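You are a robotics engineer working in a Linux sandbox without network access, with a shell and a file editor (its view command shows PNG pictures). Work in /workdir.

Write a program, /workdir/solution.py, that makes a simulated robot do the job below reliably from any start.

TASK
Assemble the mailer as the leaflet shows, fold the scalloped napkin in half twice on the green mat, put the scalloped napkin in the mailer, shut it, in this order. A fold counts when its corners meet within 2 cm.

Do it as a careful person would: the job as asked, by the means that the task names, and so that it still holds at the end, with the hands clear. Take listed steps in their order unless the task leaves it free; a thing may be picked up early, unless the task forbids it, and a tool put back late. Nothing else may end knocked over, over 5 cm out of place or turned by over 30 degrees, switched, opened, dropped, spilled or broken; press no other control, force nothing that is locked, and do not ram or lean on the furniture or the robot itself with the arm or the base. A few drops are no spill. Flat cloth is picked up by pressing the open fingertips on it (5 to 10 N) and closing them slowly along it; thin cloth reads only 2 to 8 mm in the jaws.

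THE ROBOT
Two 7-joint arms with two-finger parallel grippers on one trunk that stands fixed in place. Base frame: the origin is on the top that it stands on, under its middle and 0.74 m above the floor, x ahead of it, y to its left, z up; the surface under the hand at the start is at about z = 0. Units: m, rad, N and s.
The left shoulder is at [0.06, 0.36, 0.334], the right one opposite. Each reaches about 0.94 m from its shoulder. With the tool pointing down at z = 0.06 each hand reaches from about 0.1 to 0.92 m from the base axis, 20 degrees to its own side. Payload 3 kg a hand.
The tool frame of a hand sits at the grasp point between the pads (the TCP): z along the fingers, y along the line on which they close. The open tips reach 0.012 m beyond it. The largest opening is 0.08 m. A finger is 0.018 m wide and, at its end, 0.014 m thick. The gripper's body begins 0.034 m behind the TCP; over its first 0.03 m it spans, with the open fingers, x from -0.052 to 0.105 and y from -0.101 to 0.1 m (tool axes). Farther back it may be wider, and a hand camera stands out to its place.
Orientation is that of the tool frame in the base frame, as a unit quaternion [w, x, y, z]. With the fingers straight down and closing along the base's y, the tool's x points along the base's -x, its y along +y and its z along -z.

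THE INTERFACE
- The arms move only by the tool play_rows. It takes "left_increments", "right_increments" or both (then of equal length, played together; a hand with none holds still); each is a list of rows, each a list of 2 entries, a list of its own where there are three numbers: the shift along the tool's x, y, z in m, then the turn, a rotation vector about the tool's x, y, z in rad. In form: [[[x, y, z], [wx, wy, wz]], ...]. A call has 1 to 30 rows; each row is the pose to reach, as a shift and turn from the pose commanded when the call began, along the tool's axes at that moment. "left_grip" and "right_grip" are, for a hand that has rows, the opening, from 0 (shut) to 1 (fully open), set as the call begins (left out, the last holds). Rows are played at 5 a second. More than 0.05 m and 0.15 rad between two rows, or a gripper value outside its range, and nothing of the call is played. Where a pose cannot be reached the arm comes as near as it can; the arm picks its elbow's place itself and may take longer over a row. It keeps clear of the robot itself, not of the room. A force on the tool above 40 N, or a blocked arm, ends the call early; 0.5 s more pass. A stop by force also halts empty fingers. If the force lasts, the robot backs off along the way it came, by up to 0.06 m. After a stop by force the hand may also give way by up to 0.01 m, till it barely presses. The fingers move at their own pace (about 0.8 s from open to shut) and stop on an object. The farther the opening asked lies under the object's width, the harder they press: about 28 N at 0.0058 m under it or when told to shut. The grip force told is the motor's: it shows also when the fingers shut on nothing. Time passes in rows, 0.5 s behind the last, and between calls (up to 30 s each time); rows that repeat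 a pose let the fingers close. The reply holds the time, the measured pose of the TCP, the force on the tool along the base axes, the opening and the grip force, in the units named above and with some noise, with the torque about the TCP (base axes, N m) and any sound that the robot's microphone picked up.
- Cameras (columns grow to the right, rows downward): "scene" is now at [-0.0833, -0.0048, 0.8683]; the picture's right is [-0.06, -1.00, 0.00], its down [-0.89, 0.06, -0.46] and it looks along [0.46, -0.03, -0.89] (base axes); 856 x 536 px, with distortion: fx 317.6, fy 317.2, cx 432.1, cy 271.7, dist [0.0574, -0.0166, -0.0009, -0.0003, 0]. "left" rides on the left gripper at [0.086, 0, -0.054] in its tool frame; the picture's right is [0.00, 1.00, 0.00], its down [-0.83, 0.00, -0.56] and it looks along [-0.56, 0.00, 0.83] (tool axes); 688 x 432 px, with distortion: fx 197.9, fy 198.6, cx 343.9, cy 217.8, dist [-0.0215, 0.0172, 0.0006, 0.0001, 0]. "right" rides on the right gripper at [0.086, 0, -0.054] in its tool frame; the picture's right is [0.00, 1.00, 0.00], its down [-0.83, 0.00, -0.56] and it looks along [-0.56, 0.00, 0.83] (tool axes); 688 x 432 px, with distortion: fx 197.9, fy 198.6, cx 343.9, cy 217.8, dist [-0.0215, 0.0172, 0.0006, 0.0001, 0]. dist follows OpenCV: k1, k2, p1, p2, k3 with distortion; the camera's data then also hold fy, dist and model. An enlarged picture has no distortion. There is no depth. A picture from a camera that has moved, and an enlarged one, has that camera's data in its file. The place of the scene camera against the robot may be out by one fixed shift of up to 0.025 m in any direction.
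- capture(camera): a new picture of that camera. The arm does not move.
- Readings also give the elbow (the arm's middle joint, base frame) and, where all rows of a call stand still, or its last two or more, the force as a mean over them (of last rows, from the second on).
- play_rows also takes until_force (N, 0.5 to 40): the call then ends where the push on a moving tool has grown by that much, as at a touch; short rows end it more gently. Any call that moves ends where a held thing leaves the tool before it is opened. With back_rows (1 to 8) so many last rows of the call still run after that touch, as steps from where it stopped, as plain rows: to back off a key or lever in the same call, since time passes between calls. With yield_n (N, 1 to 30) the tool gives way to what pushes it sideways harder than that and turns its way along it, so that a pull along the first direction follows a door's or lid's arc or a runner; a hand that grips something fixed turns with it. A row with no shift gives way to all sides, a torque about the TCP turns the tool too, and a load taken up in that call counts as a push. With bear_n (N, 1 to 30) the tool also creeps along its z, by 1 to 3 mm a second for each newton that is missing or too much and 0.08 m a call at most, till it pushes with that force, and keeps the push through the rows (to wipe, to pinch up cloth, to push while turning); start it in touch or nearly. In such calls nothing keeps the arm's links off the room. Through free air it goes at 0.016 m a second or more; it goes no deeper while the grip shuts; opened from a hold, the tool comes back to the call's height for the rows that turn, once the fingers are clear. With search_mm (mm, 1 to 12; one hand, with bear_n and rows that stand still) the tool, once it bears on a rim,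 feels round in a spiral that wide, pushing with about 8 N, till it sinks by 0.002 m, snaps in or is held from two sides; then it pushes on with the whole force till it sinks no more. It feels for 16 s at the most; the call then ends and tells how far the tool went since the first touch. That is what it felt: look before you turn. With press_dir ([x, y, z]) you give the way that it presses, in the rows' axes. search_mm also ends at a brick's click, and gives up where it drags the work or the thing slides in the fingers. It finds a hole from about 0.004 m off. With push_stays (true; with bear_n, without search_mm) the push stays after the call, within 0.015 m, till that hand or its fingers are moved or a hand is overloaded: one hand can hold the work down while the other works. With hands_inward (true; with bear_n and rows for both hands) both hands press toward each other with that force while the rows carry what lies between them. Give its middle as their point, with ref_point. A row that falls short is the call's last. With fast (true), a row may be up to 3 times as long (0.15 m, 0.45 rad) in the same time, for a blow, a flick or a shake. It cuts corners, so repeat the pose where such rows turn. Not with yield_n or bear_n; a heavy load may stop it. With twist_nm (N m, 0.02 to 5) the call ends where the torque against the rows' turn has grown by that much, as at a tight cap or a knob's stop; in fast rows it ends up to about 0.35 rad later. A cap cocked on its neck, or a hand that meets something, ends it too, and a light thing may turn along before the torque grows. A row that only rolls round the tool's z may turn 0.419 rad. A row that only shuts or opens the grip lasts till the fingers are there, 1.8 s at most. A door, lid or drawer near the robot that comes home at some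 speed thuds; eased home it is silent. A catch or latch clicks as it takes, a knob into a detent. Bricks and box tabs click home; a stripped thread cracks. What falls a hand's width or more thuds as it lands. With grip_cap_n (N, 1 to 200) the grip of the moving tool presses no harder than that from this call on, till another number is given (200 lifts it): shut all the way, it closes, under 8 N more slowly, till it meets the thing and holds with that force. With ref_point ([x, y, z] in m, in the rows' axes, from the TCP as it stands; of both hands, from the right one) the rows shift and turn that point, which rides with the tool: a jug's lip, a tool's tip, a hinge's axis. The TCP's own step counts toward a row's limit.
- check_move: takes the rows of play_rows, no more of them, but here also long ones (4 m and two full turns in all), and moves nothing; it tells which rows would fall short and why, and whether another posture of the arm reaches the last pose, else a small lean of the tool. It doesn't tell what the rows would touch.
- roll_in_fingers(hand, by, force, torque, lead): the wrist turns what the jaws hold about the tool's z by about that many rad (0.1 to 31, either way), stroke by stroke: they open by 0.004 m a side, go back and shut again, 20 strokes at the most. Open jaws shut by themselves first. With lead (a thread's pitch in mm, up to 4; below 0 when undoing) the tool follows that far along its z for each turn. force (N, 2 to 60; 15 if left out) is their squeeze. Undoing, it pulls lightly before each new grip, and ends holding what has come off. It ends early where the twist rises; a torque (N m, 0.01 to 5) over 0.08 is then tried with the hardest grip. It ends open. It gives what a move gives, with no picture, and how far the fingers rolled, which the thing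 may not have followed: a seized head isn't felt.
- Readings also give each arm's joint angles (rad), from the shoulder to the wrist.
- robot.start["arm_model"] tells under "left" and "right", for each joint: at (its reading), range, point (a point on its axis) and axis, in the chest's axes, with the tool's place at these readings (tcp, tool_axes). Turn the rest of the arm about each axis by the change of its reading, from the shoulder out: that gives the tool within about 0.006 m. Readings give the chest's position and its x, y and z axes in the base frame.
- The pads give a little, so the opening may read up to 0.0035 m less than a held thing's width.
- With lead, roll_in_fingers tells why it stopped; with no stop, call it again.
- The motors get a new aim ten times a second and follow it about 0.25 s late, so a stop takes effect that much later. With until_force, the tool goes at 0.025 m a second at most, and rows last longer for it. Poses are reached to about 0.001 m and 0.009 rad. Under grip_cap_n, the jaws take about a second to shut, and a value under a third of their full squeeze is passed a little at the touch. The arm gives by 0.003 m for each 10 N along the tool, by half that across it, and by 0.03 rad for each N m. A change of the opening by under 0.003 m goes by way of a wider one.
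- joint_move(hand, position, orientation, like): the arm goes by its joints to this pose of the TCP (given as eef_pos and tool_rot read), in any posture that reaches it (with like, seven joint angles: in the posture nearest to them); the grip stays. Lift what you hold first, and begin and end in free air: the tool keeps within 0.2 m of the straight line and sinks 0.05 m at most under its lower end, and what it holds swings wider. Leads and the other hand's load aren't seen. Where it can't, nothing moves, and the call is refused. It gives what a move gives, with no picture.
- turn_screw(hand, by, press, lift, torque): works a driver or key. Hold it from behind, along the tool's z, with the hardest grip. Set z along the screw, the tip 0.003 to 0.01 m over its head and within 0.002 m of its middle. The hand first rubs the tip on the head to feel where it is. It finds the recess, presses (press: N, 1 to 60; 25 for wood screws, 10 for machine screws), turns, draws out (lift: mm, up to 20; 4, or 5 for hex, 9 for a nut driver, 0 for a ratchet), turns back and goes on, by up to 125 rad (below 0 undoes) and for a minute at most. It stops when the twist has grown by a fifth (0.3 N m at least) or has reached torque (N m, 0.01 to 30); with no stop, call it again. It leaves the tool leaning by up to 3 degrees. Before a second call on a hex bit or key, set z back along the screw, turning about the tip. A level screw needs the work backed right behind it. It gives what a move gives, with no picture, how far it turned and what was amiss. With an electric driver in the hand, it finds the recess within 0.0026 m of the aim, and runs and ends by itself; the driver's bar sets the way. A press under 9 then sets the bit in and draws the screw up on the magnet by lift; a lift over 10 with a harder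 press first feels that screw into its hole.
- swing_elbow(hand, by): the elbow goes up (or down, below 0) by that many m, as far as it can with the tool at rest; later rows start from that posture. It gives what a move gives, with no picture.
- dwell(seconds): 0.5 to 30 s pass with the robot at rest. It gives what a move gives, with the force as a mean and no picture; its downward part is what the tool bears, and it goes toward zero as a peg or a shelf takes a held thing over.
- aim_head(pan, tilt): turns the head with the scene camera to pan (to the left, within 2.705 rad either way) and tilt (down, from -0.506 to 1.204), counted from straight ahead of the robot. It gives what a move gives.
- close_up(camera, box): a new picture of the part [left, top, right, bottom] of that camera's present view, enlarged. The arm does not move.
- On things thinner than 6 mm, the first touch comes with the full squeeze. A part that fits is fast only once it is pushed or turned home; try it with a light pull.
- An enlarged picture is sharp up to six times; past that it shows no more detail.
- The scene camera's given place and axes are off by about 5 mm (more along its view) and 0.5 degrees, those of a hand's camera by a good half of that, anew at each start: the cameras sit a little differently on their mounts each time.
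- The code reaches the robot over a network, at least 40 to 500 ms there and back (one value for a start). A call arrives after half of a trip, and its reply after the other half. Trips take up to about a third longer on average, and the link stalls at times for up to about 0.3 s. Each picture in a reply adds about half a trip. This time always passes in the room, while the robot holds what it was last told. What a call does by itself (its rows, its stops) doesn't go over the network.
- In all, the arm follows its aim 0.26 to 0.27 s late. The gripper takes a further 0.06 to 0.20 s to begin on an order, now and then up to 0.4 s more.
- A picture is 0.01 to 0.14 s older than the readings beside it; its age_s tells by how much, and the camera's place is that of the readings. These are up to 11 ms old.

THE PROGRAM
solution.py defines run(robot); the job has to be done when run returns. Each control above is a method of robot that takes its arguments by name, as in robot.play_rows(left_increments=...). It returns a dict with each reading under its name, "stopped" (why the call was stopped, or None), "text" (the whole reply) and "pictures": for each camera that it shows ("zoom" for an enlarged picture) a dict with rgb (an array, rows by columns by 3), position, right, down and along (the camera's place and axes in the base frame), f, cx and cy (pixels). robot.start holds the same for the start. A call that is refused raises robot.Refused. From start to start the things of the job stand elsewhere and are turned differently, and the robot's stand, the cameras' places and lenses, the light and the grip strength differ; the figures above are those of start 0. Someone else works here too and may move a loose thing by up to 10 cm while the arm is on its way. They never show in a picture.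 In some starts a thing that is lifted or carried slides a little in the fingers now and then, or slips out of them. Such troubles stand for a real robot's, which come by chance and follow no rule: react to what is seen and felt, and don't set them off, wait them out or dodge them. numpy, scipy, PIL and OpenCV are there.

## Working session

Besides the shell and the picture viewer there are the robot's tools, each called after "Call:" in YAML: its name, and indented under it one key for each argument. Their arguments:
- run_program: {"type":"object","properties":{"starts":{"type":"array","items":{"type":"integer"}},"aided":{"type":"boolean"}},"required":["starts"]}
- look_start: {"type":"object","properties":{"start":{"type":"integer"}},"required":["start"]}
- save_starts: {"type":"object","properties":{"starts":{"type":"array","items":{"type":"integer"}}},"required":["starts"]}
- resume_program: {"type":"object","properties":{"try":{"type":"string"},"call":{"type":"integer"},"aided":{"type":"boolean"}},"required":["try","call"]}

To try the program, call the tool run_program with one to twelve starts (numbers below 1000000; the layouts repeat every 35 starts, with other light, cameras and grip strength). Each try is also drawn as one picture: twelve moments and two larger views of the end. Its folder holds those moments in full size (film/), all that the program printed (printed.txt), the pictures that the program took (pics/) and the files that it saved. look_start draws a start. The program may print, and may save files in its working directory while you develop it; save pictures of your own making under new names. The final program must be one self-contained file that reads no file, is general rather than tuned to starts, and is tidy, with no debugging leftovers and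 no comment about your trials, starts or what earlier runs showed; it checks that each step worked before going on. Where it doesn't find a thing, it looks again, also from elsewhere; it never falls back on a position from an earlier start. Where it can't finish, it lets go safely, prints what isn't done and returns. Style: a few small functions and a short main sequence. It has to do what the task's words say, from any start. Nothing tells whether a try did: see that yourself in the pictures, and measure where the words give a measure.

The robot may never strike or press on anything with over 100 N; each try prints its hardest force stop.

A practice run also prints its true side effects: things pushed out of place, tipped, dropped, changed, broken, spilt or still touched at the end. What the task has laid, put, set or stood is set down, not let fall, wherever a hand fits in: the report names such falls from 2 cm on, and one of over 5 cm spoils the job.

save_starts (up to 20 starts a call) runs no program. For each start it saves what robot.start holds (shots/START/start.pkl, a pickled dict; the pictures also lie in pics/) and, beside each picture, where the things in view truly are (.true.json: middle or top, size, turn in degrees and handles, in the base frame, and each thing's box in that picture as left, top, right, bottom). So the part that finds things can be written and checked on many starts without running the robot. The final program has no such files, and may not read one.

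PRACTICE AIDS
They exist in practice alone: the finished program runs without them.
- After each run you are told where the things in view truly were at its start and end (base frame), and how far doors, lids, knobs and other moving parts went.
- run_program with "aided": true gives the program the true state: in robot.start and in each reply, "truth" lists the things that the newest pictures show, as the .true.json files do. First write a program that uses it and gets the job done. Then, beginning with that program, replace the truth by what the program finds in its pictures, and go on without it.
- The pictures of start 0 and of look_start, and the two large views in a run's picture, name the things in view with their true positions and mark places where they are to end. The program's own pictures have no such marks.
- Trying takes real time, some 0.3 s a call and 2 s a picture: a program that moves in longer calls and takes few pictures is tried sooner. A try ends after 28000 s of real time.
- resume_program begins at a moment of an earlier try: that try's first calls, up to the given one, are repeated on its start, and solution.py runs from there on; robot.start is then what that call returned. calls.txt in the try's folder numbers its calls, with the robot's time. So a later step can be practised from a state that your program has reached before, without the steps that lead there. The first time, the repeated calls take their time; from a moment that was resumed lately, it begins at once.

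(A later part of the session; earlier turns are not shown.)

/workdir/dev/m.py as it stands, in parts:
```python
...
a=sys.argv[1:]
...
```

```bash
cd /workdir; cat dev/n3.py; wc -l src/*.py dev/aid.py solution.py
```

```text
def touch(rig, hand, pose, opening, newtons):
    travel(rig,hand,shift(z=.02)@pose,opening)
    rig.go(hand,shift(z=.003)@pose,speed=.05)
    rig.go(hand,shift(z=-.001)@pose,speed=.01,rest=2)
    for _ in range(3):
        miss=newtons-rig.force(hand)[2]
        if abs(miss)<1.5: break
        rig.go(hand,shift(z=-.00035*np.clip(miss,-6,6))@rig.aim[hand],rest=2)
def nap(r,tag):
    travel(r,'right',tool((.42,r.mat[1]-.3,.2),190))
    r.zoom([*r.mat,0],.45); t=r.T['scalloped napkin']; print(tag,np.round((np.array(t['own_corners'])-[*r.mat,0])*1000).astype(int).tolist(),t.get('lies_open'),t['top_z']); return np.array(t['own_corners'])
def fold(r,A,B,facing,w,c,high,lean,iron,newtons=7,z0=.004):
    d=(B-A)*[1,1,0]; d/=np.linalg.norm(d); A=A+c*d; B=B-(w/2+c)*d; A[2]=z0; B[2]=z0+.003
    touch(r,'right',tool(A,facing),w,newtons); r.set_grip('right',0,rest=6)
    P=[tool(A+(B-A)*u+UP*(z*high+.0133*sin(l*lean)),facing,l*lean,heading(d)) for u,z,l in((0,.1,0),(.06,.45,0),(.25,.87,.2),(.5,1,.6),(.75,.75,1),(.92,.3,1),(1,0,1))]
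    r.go('right',*P[:4],speed=.08); r.zoom([*r.mat,.03],.45)
    r.go('right',*P[4:],speed=.08,rest=1)
    r.set_grip('right',.03,rest=2)
    r.go('right',*([shift(*(iron*d+.002*UP))@r.aim['right']] if iron else []),shift(*((iron+.015)*d+.04*UP))@r.aim['right'],speed=.06)
def run(robot):
    r=Dev(robot); r.verbose=True; r.setup()
    key=int(round(heading(r.box[:,0])%360))
    V=VAR.get(key,VAR[174]); print('variant',V)
    C=np.array(r.T['scalloped napkin']['own_corners'])
    get=lambda sx,sy:C[np.argmax((C-C.mean(0))@[sx,sy,0])]
    travel(r,'left',tool((.36,r.mat[1]+.36,.25),150))
    A=(get(-1,1)+get(-1,-1))/2+[.045,0,0]
    touch(r,'right',tool(A,180),.08,5); r.go('right',shift(-.04,0,0)@r.aim['right'],speed=.04,rest=1); let_up(r,'right')
    C=nap(r,'drag') if not globals().get('MOCK') else C+[-.04,0,0]
    A,B=(get(1,1)+get(-1,1))/2,(get(1,-1)+get(-1,-1))/2
    near,far=get(-1,-1),get(1,-1)
    fold(r,A,B,180,*V)
    nap(r,'fold1')
    A,B=far+[0,.06,0],near+[0,.06,0]
    fold(r,A,B,270,V[0]+.005,V[1]+.002,V[2]*.9,0,.03,9,.005)
    nap(r,'fold2')
VAR={174:(.035,.005,.06,20,0),133:(.035,.005,.09,0,.04),161:(.03,.003,.12,20,.03),200:(.045,.005,.04,10,.04)}
   312 src/box.py
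    66 src/card.py
   184 src/core.py
   308 src/plan.py
    97 dev/aid.py
  1004 solution.py
  1971 total
```

```bash
cd /workdir; cat src/core.py
```

```text
import cv2
import numpy as np
from scipy.spatial.transform import Rotation

HANDS = ('left', 'right')
UP, ACROSS = np.array([0., 0., 1.]), np.array([1., 0., 0.])
TIP = 0.0124          # finger ends beyond the TCP
HALF = 0.0085         # half the width of a finger
THICK = 0.0133        # thickness of a finger end
CARD = 0.003


class Failed(Exception):
    """A step that could not be completed."""


# ---------------------------------------------------------------- geometry

def vec(*values):
    return np.array(values, float)


def sin(degrees):
    return np.sin(np.radians(degrees))


def cos(degrees):
    return np.cos(np.radians(degrees))


def wrap(degrees):
    return (degrees + 180) % 360 - 180


def heading(v):
    return np.degrees(np.arctan2(v[1], v[0]))


def shift(x=0., y=0., z=0.):
    pose = np.eye(4)
    pose[:3, 3] = x, y, z
    return pose


def spin(axis, degrees, about=(0, 0, 0)):
    pose = np.eye(4)
    pose[:3, :3] = Rotation.from_rotvec(np.radians(degrees) * vec(*axis)).as_matrix()
    pose[:3, 3] = about - pose[:3, :3] @ about
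    return pose


def flat(x, y, yaw):
    return shift(x, y) @ spin(UP, yaw)


def apply(pose, points):
    return np.asarray(points, float) @ pose[:3, :3].T + pose[:3, 3]


def tool(at, facing, lean=0., toward=0., point=(0, 0, 0), nod=0.):
    """Pose of a hand that has `point` (tool axes, from between the finger ends) at `at`.

    `facing` is the direction of its camera side; the wrist leans by `nod` that way and by `lean` to `toward`.
    """
    turn = spin((-sin(toward), cos(toward), 0), lean) @ spin(UP, facing) @ spin((0, 1, 0), nod)
    return shift(*at) @ turn @ np.diag([1., -1, -1, 1]) @ shift(-point[0], -point[1], -point[2] - TIP)


def mirror(pose, side):
    """The same hand pose for the other side of the y axis, when `side` is -1."""
    return np.diag([side, 1, 1, 1.]) @ pose @ np.diag([1, side, 1, 1.])


def between(a, b, t):
    pose = np.eye(4)
    turn = Rotation.from_matrix(a[:3, :3].T @ b[:3, :3]).as_rotvec()
    pose[:3, :3] = a[:3, :3] @ Rotation.from_rotvec(turn * t).as_matrix()
    pose[:3, 3] = a[:3, 3] + t * (b[:3, 3] - a[:3, 3])
    return pose


def gap(a, b):
    turn = Rotation.from_matrix(a[:3, :3].T @ b[:3, :3]).magnitude()
    return np.linalg.norm(a[:3, 3] - b[:3, 3]), turn


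# ---------------------------------------------------------------- moving the arms

class Rig:
    """The robot, with the pose that each hand was last told to take."""

    def __init__(self, robot):
        self.robot = robot
        self.now = robot.start
        self.aim = {hand: self.pose(hand) for hand in HANDS}
        self.swing = {'left': 0., 'right': 0.}
        self.folds, self.holder = {}, None

    def call(self, control, **arguments):
        reply = getattr(self.robot, control)(**arguments)
        if 'left_eef_pos' in reply:
            self.now = reply
        return reply

    def pose(self, hand):
        w, x, y, z = self.now[hand + '_tool_rot']
        pose = shift(*self.now[hand + '_eef_pos'])
        pose[:3, :3] = Rotation.from_quat([x, y, z, w]).as_matrix()
        return pose

    def force(self, hand):
        return vec(*self.now[hand + '_ft_force'])

    def width(self, hand):
        return self.now[hand + '_gripper_width']

    def heard(self, sound):
        return any(line.startswith('heard') and sound in line for line in self.now['text'].splitlines())

    def move(self, paths, speed=0.2, rate=0.7, rest=0, grip=None, folding=(), **options):
        """Lead the hands through their lists of poses together.

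        `grip` maps hands to openings, `folding` creases to the angles that the move leaves them at.
        """
        self.folds.update(folding)
        paths = {hand: [self.aim[hand]] + list(path) for hand, path in paths.items()}
        rows = {hand: [] for hand in paths}
        for i in range(max(map(len, paths.values())) - 1):
            legs = {hand: (path[min(i, len(path) - 1)], path[min(i + 1, len(path) - 1)])
                    for hand, path in paths.items()}
            seconds = max(max(far / speed, turn / rate) for far, turn in (gap(*leg) for leg in legs.values()))
            count = max(1, int(np.ceil(5 * seconds - 0.01)))
            for hand, leg in legs.items():
                rows[hand] += [between(*leg, k / count) for k in range(1, count + 1)]
        rows = {hand: poses + poses[-1:] * rest for hand, poses in rows.items()}
        for first in range(0, max(map(len, rows.values())), 30):
            self.play({hand: poses[first:first + 30] for hand, poses in rows.items()}, grip or {}, options)
            grip = None

    def play(self, rows, grip, options, again=1):
        """Play up to 30 rows; after a jolt that has passed, the hands go on to where they were meant to."""
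        arguments = dict(options)
        for hand, poses in rows.items():
            steps = [np.linalg.inv(self.aim[hand]) @ pose for pose in poses]
            arguments[hand + '_increments'] = [
                [step[:3, 3].tolist(), Rotation.from_matrix(step[:3, :3]).as_rotvec().tolist()] for step in steps]
            if hand in grip:
                arguments[hand + '_grip'] = float(np.clip(grip[hand] / 0.08, 0, 1))
        stopped = self.call('play_rows', **arguments)['stopped']
        if not stopped:
            self.aim.update({hand: self.pose(hand) if 'bear_n' in options else poses[-1]
                             for hand, poses in rows.items()})
            return
        count = len(next(iter(rows.values())))
        meant = {hand: rows.get(hand, [self.aim[hand]] * count) for hand in HANDS}
        self.aim = {hand: self.pose(hand) for hand in HANDS}
        if not again:
            raise Failed('a move was stopped: %s' % stopped)
        row = int(np.argmin([sum(np.dot(gap(self.aim[hand], meant[hand][i]), (1, 0.1)) for hand in rows)
                             for i in range(count)]))
        back = max(gap(self.aim[hand], meant[hand][row])[0] for hand in HANDS)
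        steps = np.linspace(0, 1, int(back / 0.006) + 3)[1:]
        self.play({hand: [between(self.aim[hand], meant[hand][row], t) for t in steps] for hand in HANDS}, {}, {}, 0)
        self.play({hand: poses[row:] for hand, poses in rows.items()}, grip, options, 0)

    def swing_to(self, hand, pose, posture):
        """Go by the joints, to end in `posture`."""
        turn = np.roll(Rotation.from_matrix(pose[:3, :3]).as_quat(), 1)
        stopped = self.call('joint_move', hand=hand, position=pose[:3, 3].tolist(), orientation=turn.tolist(),
                            like=posture.tolist())['stopped']
        self.aim[hand] = self.pose(hand)
        if stopped:
            raise Failed('a move was stopped: %s' % stopped)

    def go(self, hand, *poses, grip=None, **options):
        self.move({hand: poses}, grip=None if grip is None else {hand: grip}, **options)

    def set_grip(self, hand, opening, rest=4):
        self.go(hand, self.aim[hand], grip=opening, rest=rest)

    def press(self, hand, touching, newtons):
        """From just above, come down to the pose `touching` and keep a push there."""
        self.go(hand, shift(z=0.004) @ touching, speed=0.08)
        self.go(hand, shift(z=-0.0005 * newtons) @ touching, speed=0.01, rest=1)
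```

Call:
run_program:
  starts: [12,0,21,25]
  aided: true

```text
start 12: the program ran to its end; ended at 82 s after 45 calls; force stops 0; side effects: none; picture: runs/052_start12/film.png
truly, at the start (base frame, m): mailer middle [0.408, -0.252, 0.002], turned 174.0 degrees; scalloped napkin middle [0.366, 0.179, 0.003], its own corners [[0.237, 0.301, 0.004], [0.243, 0.056, 0.004], [0.49, 0.061, 0.004], [0.484, 0.305, 0.004]], 100% lying open; green mat top [0.37, 0.18, 0.003], turned -90.0 degrees; mailer inside top [0.408, -0.256, 0.003], turned 174.0 degrees; mailer leaflet middle [0.639, 0.206, 0.133], turned -88.0 degrees; mailer left outer wall middle [0.53, -0.265, 0.002], turned to 0.0 degrees (shut 90.0, open 0.0); mailer back wall middle [0.396, -0.362, 0.002], turned to -0.0 degrees (shut 90.0, open 0.0); mailer left wall top middle [0.557, -0.269, 0.002], turned to 0.0 degrees (shut 90.0, open 0.0); mailer front wall middle [0.421, -0.142, 0.002], turned to 0.0 degrees (shut 90.0, open 0.0); mailer left back ear middle [0.529, -0.375, 0.002], turned to 0.0 degrees (shut 90.0, open 0.0); mailer left inner wall middle [0.584, -0.271, 0.002], turned to 0.0 degrees (shut 90.0, open 0.0); mailer left front ear middle [0.553, -0.158, 0.002], turned to -0.0 degrees (shut 90.0, open 0.0); mailer right outer wall middle [0.287, -0.238, 0.002], turned to 0.0 degrees (shut 90.0, open 0.0); mailer right wall top middle [0.259, -0.235, 0.002], turned to 0.0 degrees (shut 90.0, open 0.0); mailer right back ear middle [0.263, -0.346, 0.002], turned to 0.0 degrees (shut 90.0, open 0.0); mailer right front ear middle [0.287, -0.128, 0.002], turned to -0.0 degrees (shut 90.0, open 0.0)
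truly, at the end (base frame, m): mailer middle [0.408, -0.252, 0.002], turned 174.0 degrees; scalloped napkin middle [0.284, 0.129, 0.013], its own corners [[0.277, 0.136, 0.005], [0.222, 0.071, 0.004], [0.215, 0.074, 0.013], [0.316, 0.162, 0.032]], 23% lying open; green mat top [0.37, 0.18, 0.003], turned -90.0 degrees; mailer inside top [0.408, -0.256, 0.003], turned 174.0 degrees; mailer front wall middle [0.421, -0.142, 0.002], turned to 0.0 degrees (shut 90.0, open 0.0); round seal middle [0.437, 0.475, 0.05], turned -90.0 degrees; mailer right front ear middle [0.287, -0.128, 0.002], turned to -0.0 degrees (shut 90.0, open 0.0); mailer left front ear middle [0.553, -0.158, 0.002], turned to -0.0 degrees (shut 90.0, open 0.0); seal block middle [0.465, 0.475, 0.025], turned -90.0 degrees; teal hemmed napkin middle [0.294, 0.486, 0.002], its own corners [[0.229, 0.543, 0.001], [0.228, 0.538, 0.002], [0.233, 0.539, 0.003], [0.234, 0.541, 0.003]], 27% lying open; mailer right outer wall middle [0.287, -0.238, 0.002], turned to 0.0 degrees (shut 90.0, open 0.0); mailer left outer wall middle [0.53, -0.265, 0.002], turned to 0.0 degrees (shut 90.0, open 0.0); mailer right wall top middle [0.259, -0.235, 0.002], turned to 0.0 degrees (shut 90.0, open 0.0); green hemmed napkin middle [0.289, 0.646, 0.002], its own corners [[0.231, 0.71, 0.001], [0.229, 0.704, 0.002], [0.234, 0.705, 0.003], [0.235, 0.707, 0.003]], 27% lying open; purple hemmed napkin middle [0.454, 0.631, 0.002], its own corners [[0.391, 0.691, 0.001], [0.39, 0.685, 0.002], [0.395, 0.686, 0.003], [0.395, 0.688, 0.003]], 27% lying open; mailer left wall top middle [0.557, -0.269, 0.002], turned to 0.0 degrees (shut 90.0, open 0.0)
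truly, parts that move: mailer left outer wall turns from 90 (shut) to 0 (open) degrees: 0 at the start, 0 to 0 on the way, 0 at the end; mailer back wall turns from 90 (shut) to 0 (open) degrees: -0 at the start, -0 to -0 on the way, -0 at the end; mailer left wall top turns from 90 (shut) to 0 (open) degrees: 0 at the start, 0 to 0 on the way, 0 at the end; mailer front wall turns from 90 (shut) to 0 (open) degrees: 0 at the start, 0 to 0 on the way, 0 at the end; mailer left back ear turns from 90 (shut) to 0 (open) degrees: 0 at the start, 0 to 0 on the way, 0 at the end; mailer left inner wall turns from 90 (shut) to 0 (open) degrees: 0 at the start, 0 to 0 on the way, 0 at the end; mailer left front ear turns from 90 (shut) to 0 (open) degrees: -0 at the start, -0 to -0 on the way, -0 at the end; mailer right outer wall turns from 90 (shut) to 0 (open) degrees: 0 at the start, 0 to 0 on the way, 0 at the end
variant (0.035, 0.005, 0.06, 20, 0)
#1 3s jm l dq 0.02 
#2 4s travel:10 M=(408,-252,2,174,0)
#3 7s jm r dq 0.01 
#4 8s travel:10 R[0,0,0] w80
#5 10s touch:2
#6 11s touch:3 R[-1,-1,3] w80
#7 13s touch:7 R[0,-2,5] w80
#8 15s run:8 R[2,0,5] w80
#9 16s let_up:1
#10 18s let_up:2
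#11 20s jm r dq 0.00 
#12 21s travel:10
drag [[-171, 120, 4], [-165, -124, 4], [82, -119, 4], [75, 125, 4]] 1.0 0.004
#14 24s travel:7 R[0,0,0] w35
#15 27s jm r dq 0.02 
#16 28s travel:10 R[0,0,0] w35
#17 29s touch:2
#18 31s touch:3 R[0,0,2] w35
#19 33s touch:7 R[1,-2,6] w35
#20 36s fold:2 R[0,-2,6] w2
#21 39s fold:4
#23 42s fold:5
#24 44s fold:6 R[-1,4,4] w29
#25 46s fold:7
#26 48s jm r dq 0.03 
#27 50s travel:10
fold1 [[-91, -37, 5], [-165, -107, 3], [81, -103, 4], [2, -10, 10]] 0.48 0.028
#29 52s travel:7 R[0,0,0] w40
#30 54s jm r dq 0.03 
#31 56s travel:10 R[-1,0,0] w40
#32 57s touch:2
#33 59s touch:3 R[0,0,2] w40
#34 60s touch:7 R[1,-2,5] w40
#35 62s touch:7 R[-1,-2,7] w40
#36 63s touch:7 L[-1,-2,0] w80 R[1,-4,9] w40
#37 66s fold:2 R[-4,-1,8] w2
#38 69s fold:4
#40 73s fold:5
#41 75s fold:6 R[0,0,0] w30
#42 77s fold:7
#43 80s jm r dq 0.01 
#44 81s travel:10
fold2 [[-93, -44, 5], [-148, -109, 4], [-155, -106, 13], [-54, -18, 32]] 0.23 0.042

start 0: the program ran to its end; ended at 76 s after 47 calls; force stops 0; side effects: none; picture: runs/052_start0/film.png
truly, at the start (base frame, m): mailer middle [0.413, -0.335, 0.002], turned 133.0 degrees; scalloped napkin middle [0.366, 0.079, 0.003], its own corners [[0.237, 0.201, 0.004], [0.243, -0.044, 0.004], [0.49, -0.039, 0.004], [0.484, 0.205, 0.004]], 100% lying open; green mat top [0.37, 0.08, 0.003], turned -90.0 degrees; mailer inside top [0.41, -0.338, 0.003], turned 133.0 degrees; mailer leaflet middle [0.647, 0.063, 0.133], turned -90.0 degrees; mailer left outer wall middle [0.497, -0.425, 0.002], turned to 0.0 degrees (shut 90.0, open 0.0); mailer front wall middle [0.494, -0.26, 0.002], turned to 0.0 degrees (shut 90.0, open 0.0); mailer back wall middle [0.332, -0.41, 0.002], turned to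 -0.0 degrees (shut 90.0, open 0.0); mailer left wall top middle [0.515, -0.445, 0.002], turned to 0.0 degrees (shut 90.0, open 0.0); mailer right outer wall middle [0.33, -0.245, 0.002], turned to 0.0 degrees (shut 90.0, open 0.0); mailer left inner wall middle [0.534, -0.464, 0.002], turned to 0.0 degrees (shut 90.0, open 0.0); mailer left front ear middle [0.584, -0.358, 0.002], turned to -0.0 degrees (shut 90.0, open 0.0); mailer left back ear middle [0.425, -0.507, 0.002], turned to 0.0 degrees (shut 90.0, open 0.0); mailer right wall top middle [0.311, -0.225, 0.002], turned to 0.0 degrees (shut 90.0, open 0.0); mailer right front ear middle [0.402, -0.163, 0.002], turned to -0.0 degrees (shut 90.0, open 0.0); mailer right back ear middle [0.242, -0.312, 0.002], turned to 0.0 degrees (shut 90.0, open 0.0)
truly, at the end (base frame, m): mailer middle [0.413, -0.335, 0.002], turned 133.0 degrees; scalloped napkin middle [0.287, 0.032, 0.01], its own corners [[0.283, 0.053, 0.005], [0.223, -0.029, 0.004], [0.229, -0.027, 0.016], [0.326, 0.072, 0.016]], 23% lying open; green mat top [0.37, 0.08, 0.003], turned -90.0 degrees; mailer inside top [0.41, -0.338, 0.003], turned 133.0 degrees; mailer right front ear middle [0.402, -0.163, 0.002], turned to -0.0 degrees (shut 90.0, open 0.0); mailer front wall middle [0.494, -0.26, 0.002], turned to 0.0 degrees (shut 90.0, open 0.0); mailer right outer wall middle [0.33, -0.245, 0.002], turned to 0.0 degrees (shut 90.0, open 0.0); round seal middle [0.437, 0.375, 0.05], turned -90.0 degrees; mailer right wall top middle [0.311, -0.225, 0.002], turned to 0.0 degrees (shut 90.0, open 0.0); mailer right inner wall middle [0.293, -0.206, 0.002], turned to 0.0 degrees (shut 90.0, open 0.0); seal block middle [0.465, 0.375, 0.025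], turned -90.0 degrees; teal hemmed napkin middle [0.294, 0.386, 0.002], its own corners [[0.229, 0.443, 0.001], [0.228, 0.438, 0.002], [0.233, 0.439, 0.003], [0.234, 0.441, 0.003]], 27% lying open; mailer right back ear middle [0.242, -0.312, 0.002], turned to 0.0 degrees (shut 90.0, open 0.0); purple hemmed napkin middle [0.454, 0.531, 0.002], its own corners [[0.391, 0.591, 0.001], [0.39, 0.585, 0.002], [0.395, 0.586, 0.003], [0.396, 0.588, 0.003]], 27% lying open; green hemmed napkin middle [0.289, 0.546, 0.002], its own corners [[0.231, 0.61, 0.001], [0.229, 0.604, 0.002], [0.234, 0.605, 0.003], [0.235, 0.607, 0.003]], 27% lying open; mailer back wall middle [0.332, -0.41, 0.002], turned to -0.0 degrees (shut 90.0, open 0.0)
truly, parts that move: mailer left outer wall turns from 90 (shut) to 0 (open) degrees: 0 at the start, 0 to 0 on the way, 0 at the end; mailer front wall turns from 90 (shut) to 0 (open) degrees: 0 at the start, 0 to 0 on the way, 0 at the end; mailer back wall turns from 90 (shut) to 0 (open) degrees: -0 at the start, -0 to -0 on the way, -0 at the end; mailer left wall top turns from 90 (shut) to 0 (open) degrees: 0 at the start, 0 to 0 on the way, 0 at the end; mailer right outer wall turns from 90 (shut) to 0 (open) degrees: 0 at the start, 0 to 0 on the way, 0 at the end; mailer left inner wall turns from 90 (shut) to 0 (open) degrees: 0 at the start, 0 to 0 on the way, 0 at the end; mailer left front ear turns from 90 (shut) to 0 (open) degrees: -0 at the start, -0 to -0 on the way, -0 at the end; mailer left back ear turns from 90 (shut) to 0 (open) degrees: 0 at the start, 0 to 0 on the way, 0 at the end
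variant (0.035, 0.005, 0.09, 0, 0.04)
#1 1s travel:7 M=(413,-335,2,133,0)
#2 4s jm l dq 0.00 
#3 5s travel:10
     route spare left 0.001 [0.36   0.44   0.2624]
#4 8s jm r dq 0.01 
#5 9s travel:10 R[0,0,-1] w80
#6 10s touch:2
#7 12s touch:3 R[0,0,3] w80
#8 13s touch:7 R[-1,0,5] w80
#9 15s run:8 R[2,0,5] w80
#10 16s let_up:1
#11 18s let_up:2 L[1,-1,-1] w80
#12 20s jm r dq 0.01 
#13 21s travel:10
drag [[-173, 121, 4], [-166, -123, 3], [80, -118, 4], [73, 126, 4]] 1.0 0.004
#15 23s travel:7 R[0,0,0] w35
#16 26s jm r dq 0.01 
#17 27s travel:10 R[0,1,1] w35
#18 28s touch:2
#19 29s touch:3
#20 31s touch:7 R[-1,-1,7] w35
#21 33s fold:2 R[-1,-2,8] w2
#22 36s fold:4
#24 40s fold:5
#25 42s fold:6 R[0,-1,0] w30
#26 44s fold:7
#27 45s travel:7
#28 47s jm r dq 0.01 
#29 48s travel:10
fold1 [[-85, -24, 6], [-167, -106, 3], [80, -102, 4], [-19, -3, 13]] 0.48 0.028
#31 49s travel:7 R[0,0,0] w40
#32 52s jm r dq 0.03 
#33 53s travel:10 R[-1,1,0] w40
#34 54s touch:2
#35 55s touch:3
#36 57s touch:7 R[-1,-2,5] w40
#37 58s touch:7 R[-2,-1,7] w40
#38 59s touch:7 R[-3,-2,9] w40
#39 62s fold:2 R[-2,-1,9] w2
#40 65s fold:4
#42 68s fold:5
#43 70s fold:6 R[0,0,2] w30
#44 72s fold:7
#45 74s jm r dq 0.00 
#46 75s travel:10
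fold2 [[-87, -27, 5], [-147, -109, 4], [-141, -107, 16], [-44, -8, 16]] 0.23 0.028

start 21: the program ran to its end; ended at 75 s after 45 calls; force stops 0; side effects: none; picture: runs/052_start21/film.png
truly, at the start (base frame, m): mailer middle [0.24, -0.337, 0.002], turned 161.0 degrees; scalloped napkin middle [0.366, 0.079, 0.003], its own corners [[0.237, 0.201, 0.004], [0.243, -0.044, 0.004], [0.49, -0.039, 0.004], [0.484, 0.205, 0.004]], 100% lying open; green mat top [0.37, 0.08, 0.003], turned -90.0 degrees; mailer inside top [0.238, -0.341, 0.003], turned 161.0 degrees; mailer left back ear middle [0.331, -0.484, 0.002], turned to 0.0 degrees (shut 90.0, open 0.0); mailer left inner wall middle [0.407, -0.394, 0.002], turned to 0.0 degrees (shut 90.0, open 0.0); mailer left wall top middle [0.381, -0.386, 0.002], turned to 0.0 degrees (shut 90.0, open 0.0); mailer left outer wall middle [0.355, -0.377, 0.002], turned to 0.0 degrees (shut 90.0, open 0.0); mailer leaflet middle [0.632, 0.108, 0.133], turned -90.0 degrees; mailer left lid wing middle [0.266, -0.584, 0.002], turned to 0.0 degrees (shut 90.0, open 0.0); mailer back wall middle [0.204, -0.442, 0.002], turned to -0.0 degrees (shut 90.0, open 0.0); mailer left front ear middle [0.402, -0.277, 0.002], turned to -0.0 degrees (shut 90.0, open 0.0); mailer lid middle [0.168, -0.545, 0.002], turned to 0.0 degrees (shut 90.0, open 0.0); mailer front wall middle [0.275, -0.233, 0.002], turned to 0.0 degrees (shut 90.0, open 0.0); mailer right outer wall middle [0.124, -0.297, 0.002], turned to 0.0 degrees (shut 90.0, open 0.0); mailer right wall top middle [0.098, -0.289, 0.002], turned to 0.0 degrees (shut 90.0, open 0.0)
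truly, at the end (base frame, m): mailer middle [0.24, -0.337, 0.002], turned 161.0 degrees; scalloped napkin middle [0.286, 0.029, 0.013], its own corners [[0.317, 0.072, 0.024], [0.222, -0.026, 0.004], [0.219, -0.027, 0.014], [0.319, 0.048, 0.005]], 22% lying open; green mat top [0.37, 0.08, 0.003], turned -90.0 degrees; mailer inside top [0.238, -0.341, 0.003], turned 161.0 degrees; mailer left front ear middle [0.402, -0.277, 0.002], turned to -0.0 degrees (shut 90.0, open 0.0); round seal middle [0.437, 0.375, 0.05], turned -90.0 degrees; mailer front wall middle [0.275, -0.233, 0.002], turned to 0.0 degrees (shut 90.0, open 0.0); seal block middle [0.465, 0.375, 0.025], turned -90.0 degrees; mailer left outer wall middle [0.355, -0.377, 0.002], turned to 0.0 degrees (shut 90.0, open 0.0); mailer left wall top middle [0.381, -0.386, 0.002], turned to 0.0 degrees (shut 90.0, open 0.0); teal hemmed napkin middle [0.294, 0.386, 0.002], its own corners [[0.229, 0.443, 0.001], [0.228, 0.438, 0.002], [0.233, 0.439, 0.003], [0.234, 0.441, 0.003]], 27% lying open; mailer left inner wall middle [0.407, -0.394, 0.002], turned to 0.0 degrees (shut 90.0, open 0.0); green hemmed napkin middle [0.289, 0.546, 0.002], its own corners [[0.231, 0.61, 0.001], [0.229, 0.604, 0.002], [0.234, 0.605, 0.003], [0.235, 0.607, 0.003]], 27% lying open; purple hemmed napkin middle [0.454, 0.531, 0.002], its own corners [[0.391, 0.591, 0.001], [0.39, 0.585, 0.002], [0.395, 0.586, 0.003], [0.396, 0.588, 0.003]], 27% lying open; mailer right front ear middle [0.148, -0.19, 0.002], turned to -0.0 degrees (shut 90.0, open 0.0); mailer left back ear middle [0.331, -0.484, 0.002], turned to 0.0 degrees (shut 90.0, open 0.0)
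truly, parts that move: mailer left back ear turns from 90 (shut) to 0 (open) degrees: 0 at the start, 0 to 0 on the way, 0 at the end; mailer left inner wall turns from 90 (shut) to 0 (open) degrees: 0 at the start, 0 to 0 on the way, 0 at the end; mailer left wall top turns from 90 (shut) to 0 (open) degrees: 0 at the start, 0 to 0 on the way, 0 at the end; mailer left outer wall turns from 90 (shut) to 0 (open) degrees: 0 at the start, 0 to 0 on the way, 0 at the end; mailer left lid wing turns from 90 (shut) to 0 (open) degrees: 0 at the start, 0 to 0 on the way, 0 at the end; mailer back wall turns from 90 (shut) to 0 (open) degrees: -0 at the start, -0 to -0 on the way, -0 at the end; mailer left front ear turns from 90 (shut) to 0 (open) degrees: -0 at the start, -0 to -0 on the way, -0 at the end; mailer lid turns from 90 (shut) to 0 (open) degrees: 0 at the start, 0 to 0 on the way, 0 at the end
variant (0.03, 0.003, 0.12, 20, 0.03)
#1 3s jm l dq 0.00 
#2 4s travel:10 M=(240,-337,2,161,0)
#3 8s jm r dq 0.02 
#4 8s travel:10 R[0,0,0] w80
#5 10s touch:2 R[0,1,-1] w80
#6 11s touch:3 R[0,-1,3] w80
#7 12s touch:7 R[0,-1,6] w80
#8 14s run:8 R[2,0,5] w80
#9 16s let_up:1
#10 17s let_up:2
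#11 19s jm r dq 0.01 
#12 20s travel:10
drag [[-173, 121, 4], [-166, -123, 3], [80, -118, 4], [73, 126, 4]] 1.0 0.004
#14 22s travel:7 R[0,1,1] w30
#15 24s jm r dq 0.01 
#16 26s travel:10 R[0,0,0] w30
#17 27s touch:2
#18 28s touch:3 R[0,-1,2] w30
#19 30s touch:7 R[-1,-2,7] w30
#20 32s fold:2 R[0,0,8] w3
#21 35s fold:4
#23 39s fold:5
#24 41s fold:6 R[0,2,2] w29
#25 43s fold:7
#26 44s travel:7
#27 47s jm r dq 0.01 
#28 48s travel:10
fold1 [[-27, -3, 13], [-164, -104, 4], [82, -100, 4], [-47, -23, 7]] 0.45 0.031
#30 49s travel:7 R[0,1,-1] w35
#31 52s jm r dq 0.02 
#32 52s travel:10 R[0,-1,1] w35
#33 54s touch:2
#34 55s touch:3
#35 56s touch:7 R[0,0,3] w35
#36 58s touch:7 R[-2,-2,9] w35
#37 60s fold:2 R[-3,0,8] w2
#38 64s fold:4 L[2,0,0] w80
#40 67s fold:5
#41 69s fold:6 R[0,0,0] w30
#42 71s fold:7
#43 73s jm r dq 0.01 
#44 74s travel:10
fold2 [[-53, -8, 24], [-148, -106, 4], [-151, -107, 14], [-51, -32, 5]] 0.22 0.035

start 25: the program ran to its end; ended at 78 s after 43 calls; force stops 0; side effects: none; picture: runs/052_start25/film.png
truly, at the start (base frame, m): mailer middle [0.304, -0.308, 0.002], turned -160.0 degrees; scalloped napkin middle [0.366, 0.079, 0.003], its own corners [[0.237, 0.201, 0.004], [0.243, -0.044, 0.004], [0.49, -0.039, 0.004], [0.484, 0.205, 0.004]], 100% lying open; green mat top [0.37, 0.08, 0.003], turned -90.0 degrees; mailer inside top [0.305, -0.312, 0.003], turned -160.0 degrees; mailer leaflet middle [0.641, 0.123, 0.133], turned -89.0 degrees; mailer left back ear middle [0.467, -0.365, 0.002], turned to 0.0 degrees (shut 90.0, open 0.0); mailer back wall middle [0.342, -0.412, 0.002], turned to -0.0 degrees (shut 90.0, open 0.0); mailer left outer wall middle [0.419, -0.267, 0.002], turned to 0.0 degrees (shut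 90.0, open 0.0); mailer left wall top middle [0.445, -0.257, 0.002], turned to 0.0 degrees (shut 90.0, open 0.0); mailer left inner wall middle [0.47, -0.248, 0.002], turned to 0.0 degrees (shut 90.0, open 0.0); mailer left lid wing middle [0.479, -0.484, 0.002], turned to 0.0 degrees (shut 90.0, open 0.0); mailer lid middle [0.379, -0.515, 0.002], turned to 0.0 degrees (shut 90.0, open 0.0); mailer left front ear middle [0.392, -0.16, 0.002], turned to -0.0 degrees (shut 90.0, open 0.0); mailer front wall middle [0.266, -0.205, 0.002], turned to 0.0 degrees (shut 90.0, open 0.0); mailer right back ear middle [0.215, -0.457, 0.002], turned to 0.0 degrees (shut 90.0, open 0.0); mailer right outer wall middle [0.189, -0.35, 0.002], turned to 0.0 degrees (shut 90.0, open 0.0)
truly, at the end (base frame, m): mailer middle [0.304, -0.308, 0.002], turned -160.0 degrees; scalloped napkin middle [0.283, 0.029, 0.009], its own corners [[0.231, -0.047, 0.004], [0.221, -0.022, 0.004], [0.22, -0.022, 0.013], [0.256, 0.019, 0.005]], 25% lying open; green mat top [0.37, 0.08, 0.003], turned -90.0 degrees; mailer inside top [0.305, -0.312, 0.003], turned -160.0 degrees; mailer left wall top middle [0.445, -0.257, 0.002], turned to 0.0 degrees (shut 90.0, open 0.0); mailer left outer wall middle [0.419, -0.267, 0.002], turned to 0.0 degrees (shut 90.0, open 0.0); mailer left inner wall middle [0.47, -0.248, 0.002], turned to 0.0 degrees (shut 90.0, open 0.0); mailer left front ear middle [0.392, -0.16, 0.002], turned to -0.0 degrees (shut 90.0, open 0.0); round seal middle [0.437, 0.375, 0.05], turned -90.0 degrees; mailer left back ear middle [0.467, -0.365, 0.002], turned to 0.0 degrees (shut 90.0, open 0.0); mailer front wall middle [0.266, -0.205, 0.002], turned to 0.0 degrees (shut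 90.0, open 0.0); seal block middle [0.465, 0.375, 0.025], turned -90.0 degrees; teal hemmed napkin middle [0.294, 0.386, 0.002], its own corners [[0.229, 0.443, 0.001], [0.228, 0.438, 0.002], [0.233, 0.439, 0.003], [0.234, 0.441, 0.003]], 27% lying open; green hemmed napkin middle [0.289, 0.546, 0.002], its own corners [[0.231, 0.61, 0.001], [0.229, 0.604, 0.002], [0.234, 0.605, 0.003], [0.235, 0.607, 0.003]], 27% lying open; purple hemmed napkin middle [0.454, 0.531, 0.002], its own corners [[0.391, 0.591, 0.001], [0.39, 0.585, 0.002], [0.395, 0.586, 0.003], [0.396, 0.588, 0.003]], 27% lying open; mailer back wall middle [0.342, -0.412, 0.002], turned to -0.0 degrees (shut 90.0, open 0.0)
truly, parts that move: mailer left back ear turns from 90 (shut) to 0 (open) degrees: 0 at the start, 0 to 0 on the way, 0 at the end; mailer back wall turns from 90 (shut) to 0 (open) degrees: -0 at the start, -0 to -0 on the way, -0 at the end; mailer left outer wall turns from 90 (shut) to 0 (open) degrees: 0 at the start, 0 to 0 on the way, 0 at the end; mailer left wall top turns from 90 (shut) to 0 (open) degrees: 0 at the start, 0 to 0 on the way, 0 at the end; mailer left inner wall turns from 90 (shut) to 0 (open) degrees: 0 at the start, 0 to 0 on the way, 0 at the end; mailer left lid wing turns from 90 (shut) to 0 (open) degrees: 0 at the start, 0 to 0 on the way, 0 at the end; mailer lid turns from 90 (shut) to 0 (open) degrees: 0 at the start, 0 to 0 on the way, 0 at the end; mailer left front ear turns from 90 (shut) to 0 (open) degrees: -0 at the start, -0 to -0 on the way, -0 at the end
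variant (0.045, 0.005, 0.04, 10, 0.04)
#1 3s jm l dq 0.01 
#2 4s travel:10 M=(304,-308,2,-160,0)
#3 7s jm r dq 0.01 
#4 8s travel:10 R[0,0,-1] w80
#5 10s touch:2
#6 11s touch:3 R[0,1,2] w80
#7 13s touch:7 R[-2,0,6] w80
#8 15s run:8 R[2,-1,5] w80
#9 16s let_up:1
#10 18s let_up:2
#11 20s jm r dq 0.01 
#12 22s travel:10
drag [[-172, 120, 4], [-165, -124, 3], [81, -119, 4], [74, 126, 4]] 1.0 0.004
#14 24s travel:7 R[0,0,-1] w45
#15 26s jm r dq 0.02 
#16 28s travel:10 R[0,1,0] w45
#17 29s touch:2
#18 31s touch:3 R[0,1,2] w45
#19 32s touch:7 R[1,0,6] w45
#20 35s fold:2 R[0,0,8] w2
#21 38s fold:4
#23 42s fold:5
#24 44s fold:6 R[0,0,0] w30
#25 46s fold:7
#26 48s jm r dq 0.02 
#27 50s travel:10
fold1 [[-122, -31, 8], [-166, -103, 3], [80, -98, 4], [17, -9, 9]] 0.49 0.026
#29 52s travel:7 R[0,0,0] w50
#30 54s jm r dq 0.03 
#31 55s travel:10 R[-1,0,0] w50
#32 57s touch:2
#33 58s touch:3 R[0,0,2] w50
#34 60s touch:7 R[-2,-2,8] w50
#35 63s fold:2 R[-2,0,7] w2
#36 66s fold:4
#38 69s fold:5
#39 71s fold:6 R[0,-1,0] w30
#40 74s fold:7
#41 76s jm r dq 0.01 
#42 78s travel:10
fold2 [[-139, -127, 4], [-149, -102, 4], [-150, -102, 13], [-114, -61, 5]] 0.25 0.028
```

```bash
cd /workdir; ls runs/052_start12/pics runs/052_start25/pics; cat dev/m.py; python3 - <<'E'
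from PIL import Image
import glob
ims=[]
for s in (12,0,21,25):
    fs=sorted(glob.glob(f'runs/052_start{s}/pics/*zoom*.png'))
    print(fs)
    ims+= [Image.open(f).convert('RGB').resize((380,300)) for f in fs[1:5]]
W=Image.new('RGB',(380*4,300*4))
for i,m in enumerate(ims): W.paste(m,((i%4)*380,(i//4)*300))
W.save('/tmp/a.png')
E
```

```text
runs/052_start12/pics:
000_left.json
000_left.png
000_right.json
000_right.png
000_scene.json
000_scene.png
016_zoom.json
016_zoom.png
028_zoom.json
028_zoom.png
036_zoom.json
036_zoom.png
050_zoom.json
050_zoom.png
058_zoom.json
058_zoom.png

runs/052_start25/pics:
000_left.json
000_left.png
000_right.json
000_right.png
000_scene.json
000_scene.png
016_zoom.json
016_zoom.png
028_zoom.json
028_zoom.png
036_zoom.json
036_zoom.png
047_zoom.json
047_zoom.png
055_zoom.json
055_zoom.png
import sys,glob,re,os
from PIL import Image,ImageDraw
# m.py [run-number] cols width pattern... -> /tmp/a.png
a=sys.argv[1:]
runs=sorted(glob.glob('/workdir/runs/*'),key=lambda d:int(os.path.basename(d).split('_')[0]))
d=runs[-1]
if a[0].startswith('r'):
    d=[r for r in runs if int(os.path.basename(r).split('_')[0])==int(a[0][1:])][0]; a=a[1:]
cols,w=int(a[0]),int(a[1]); fs=[]
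for p in a[2:]:
    fs+=sorted(glob.glob(f'{d}/{p}' if '/' in p or p.endswith('.png') else f'{d}/pics/*{p}*.png'))
ims=[Image.open(f).convert('RGB') for f in fs]
ims=[i.resize((w,int(i.height*w/i.width)),Image.LANCZOS) for i in ims]
h=max(i.height for i in ims); W=Image.new('RGB',(cols*w,h*((len(ims)+cols-1)//cols)))
for k,(i,f) in enumerate(zip(ims,fs)):
    i=i.point(lambda v:255*(v/255)**0.75); ImageDraw.Draw(i).text((3,3),os.path.basename(f),fill=(255,255,0)); W.paste(i,((k%cols)*w,(k//cols)*h))
W.save('/tmp/a.png'); print(d,len(fs))
['runs/052_start12/pics/016_zoom.png', 'runs/052_start12/pics/028_zoom.png', 'runs/052_start12/pics/036_zoom.png', 'runs/052_start12/pics/050_zoom.png', 'runs/052_start12/pics/058_zoom.png']
['runs/052_start0/pics/017_zoom.png', 'runs/052_start0/pics/029_zoom.png', 'runs/052_start0/pics/038_zoom.png', 'runs/052_start0/pics/052_zoom.png', 'runs/052_start0/pics/060_zoom.png']
['runs/052_start21/pics/016_zoom.png', 'runs/052_start21/pics/027_zoom.png', 'runs/052_start21/pics/036_zoom.png', 'runs/052_start21/pics/049_zoom.png', 'runs/052_start21/pics/057_zoom.png']
['runs/052_start25/pics/016_zoom.png', 'runs/052_start25/pics/028_zoom.png', 'runs/052_start25/pics/036_zoom.png', 'runs/052_start25/pics/047_zoom.png', 'runs/052_start25/pics/055_zoom.png']
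```

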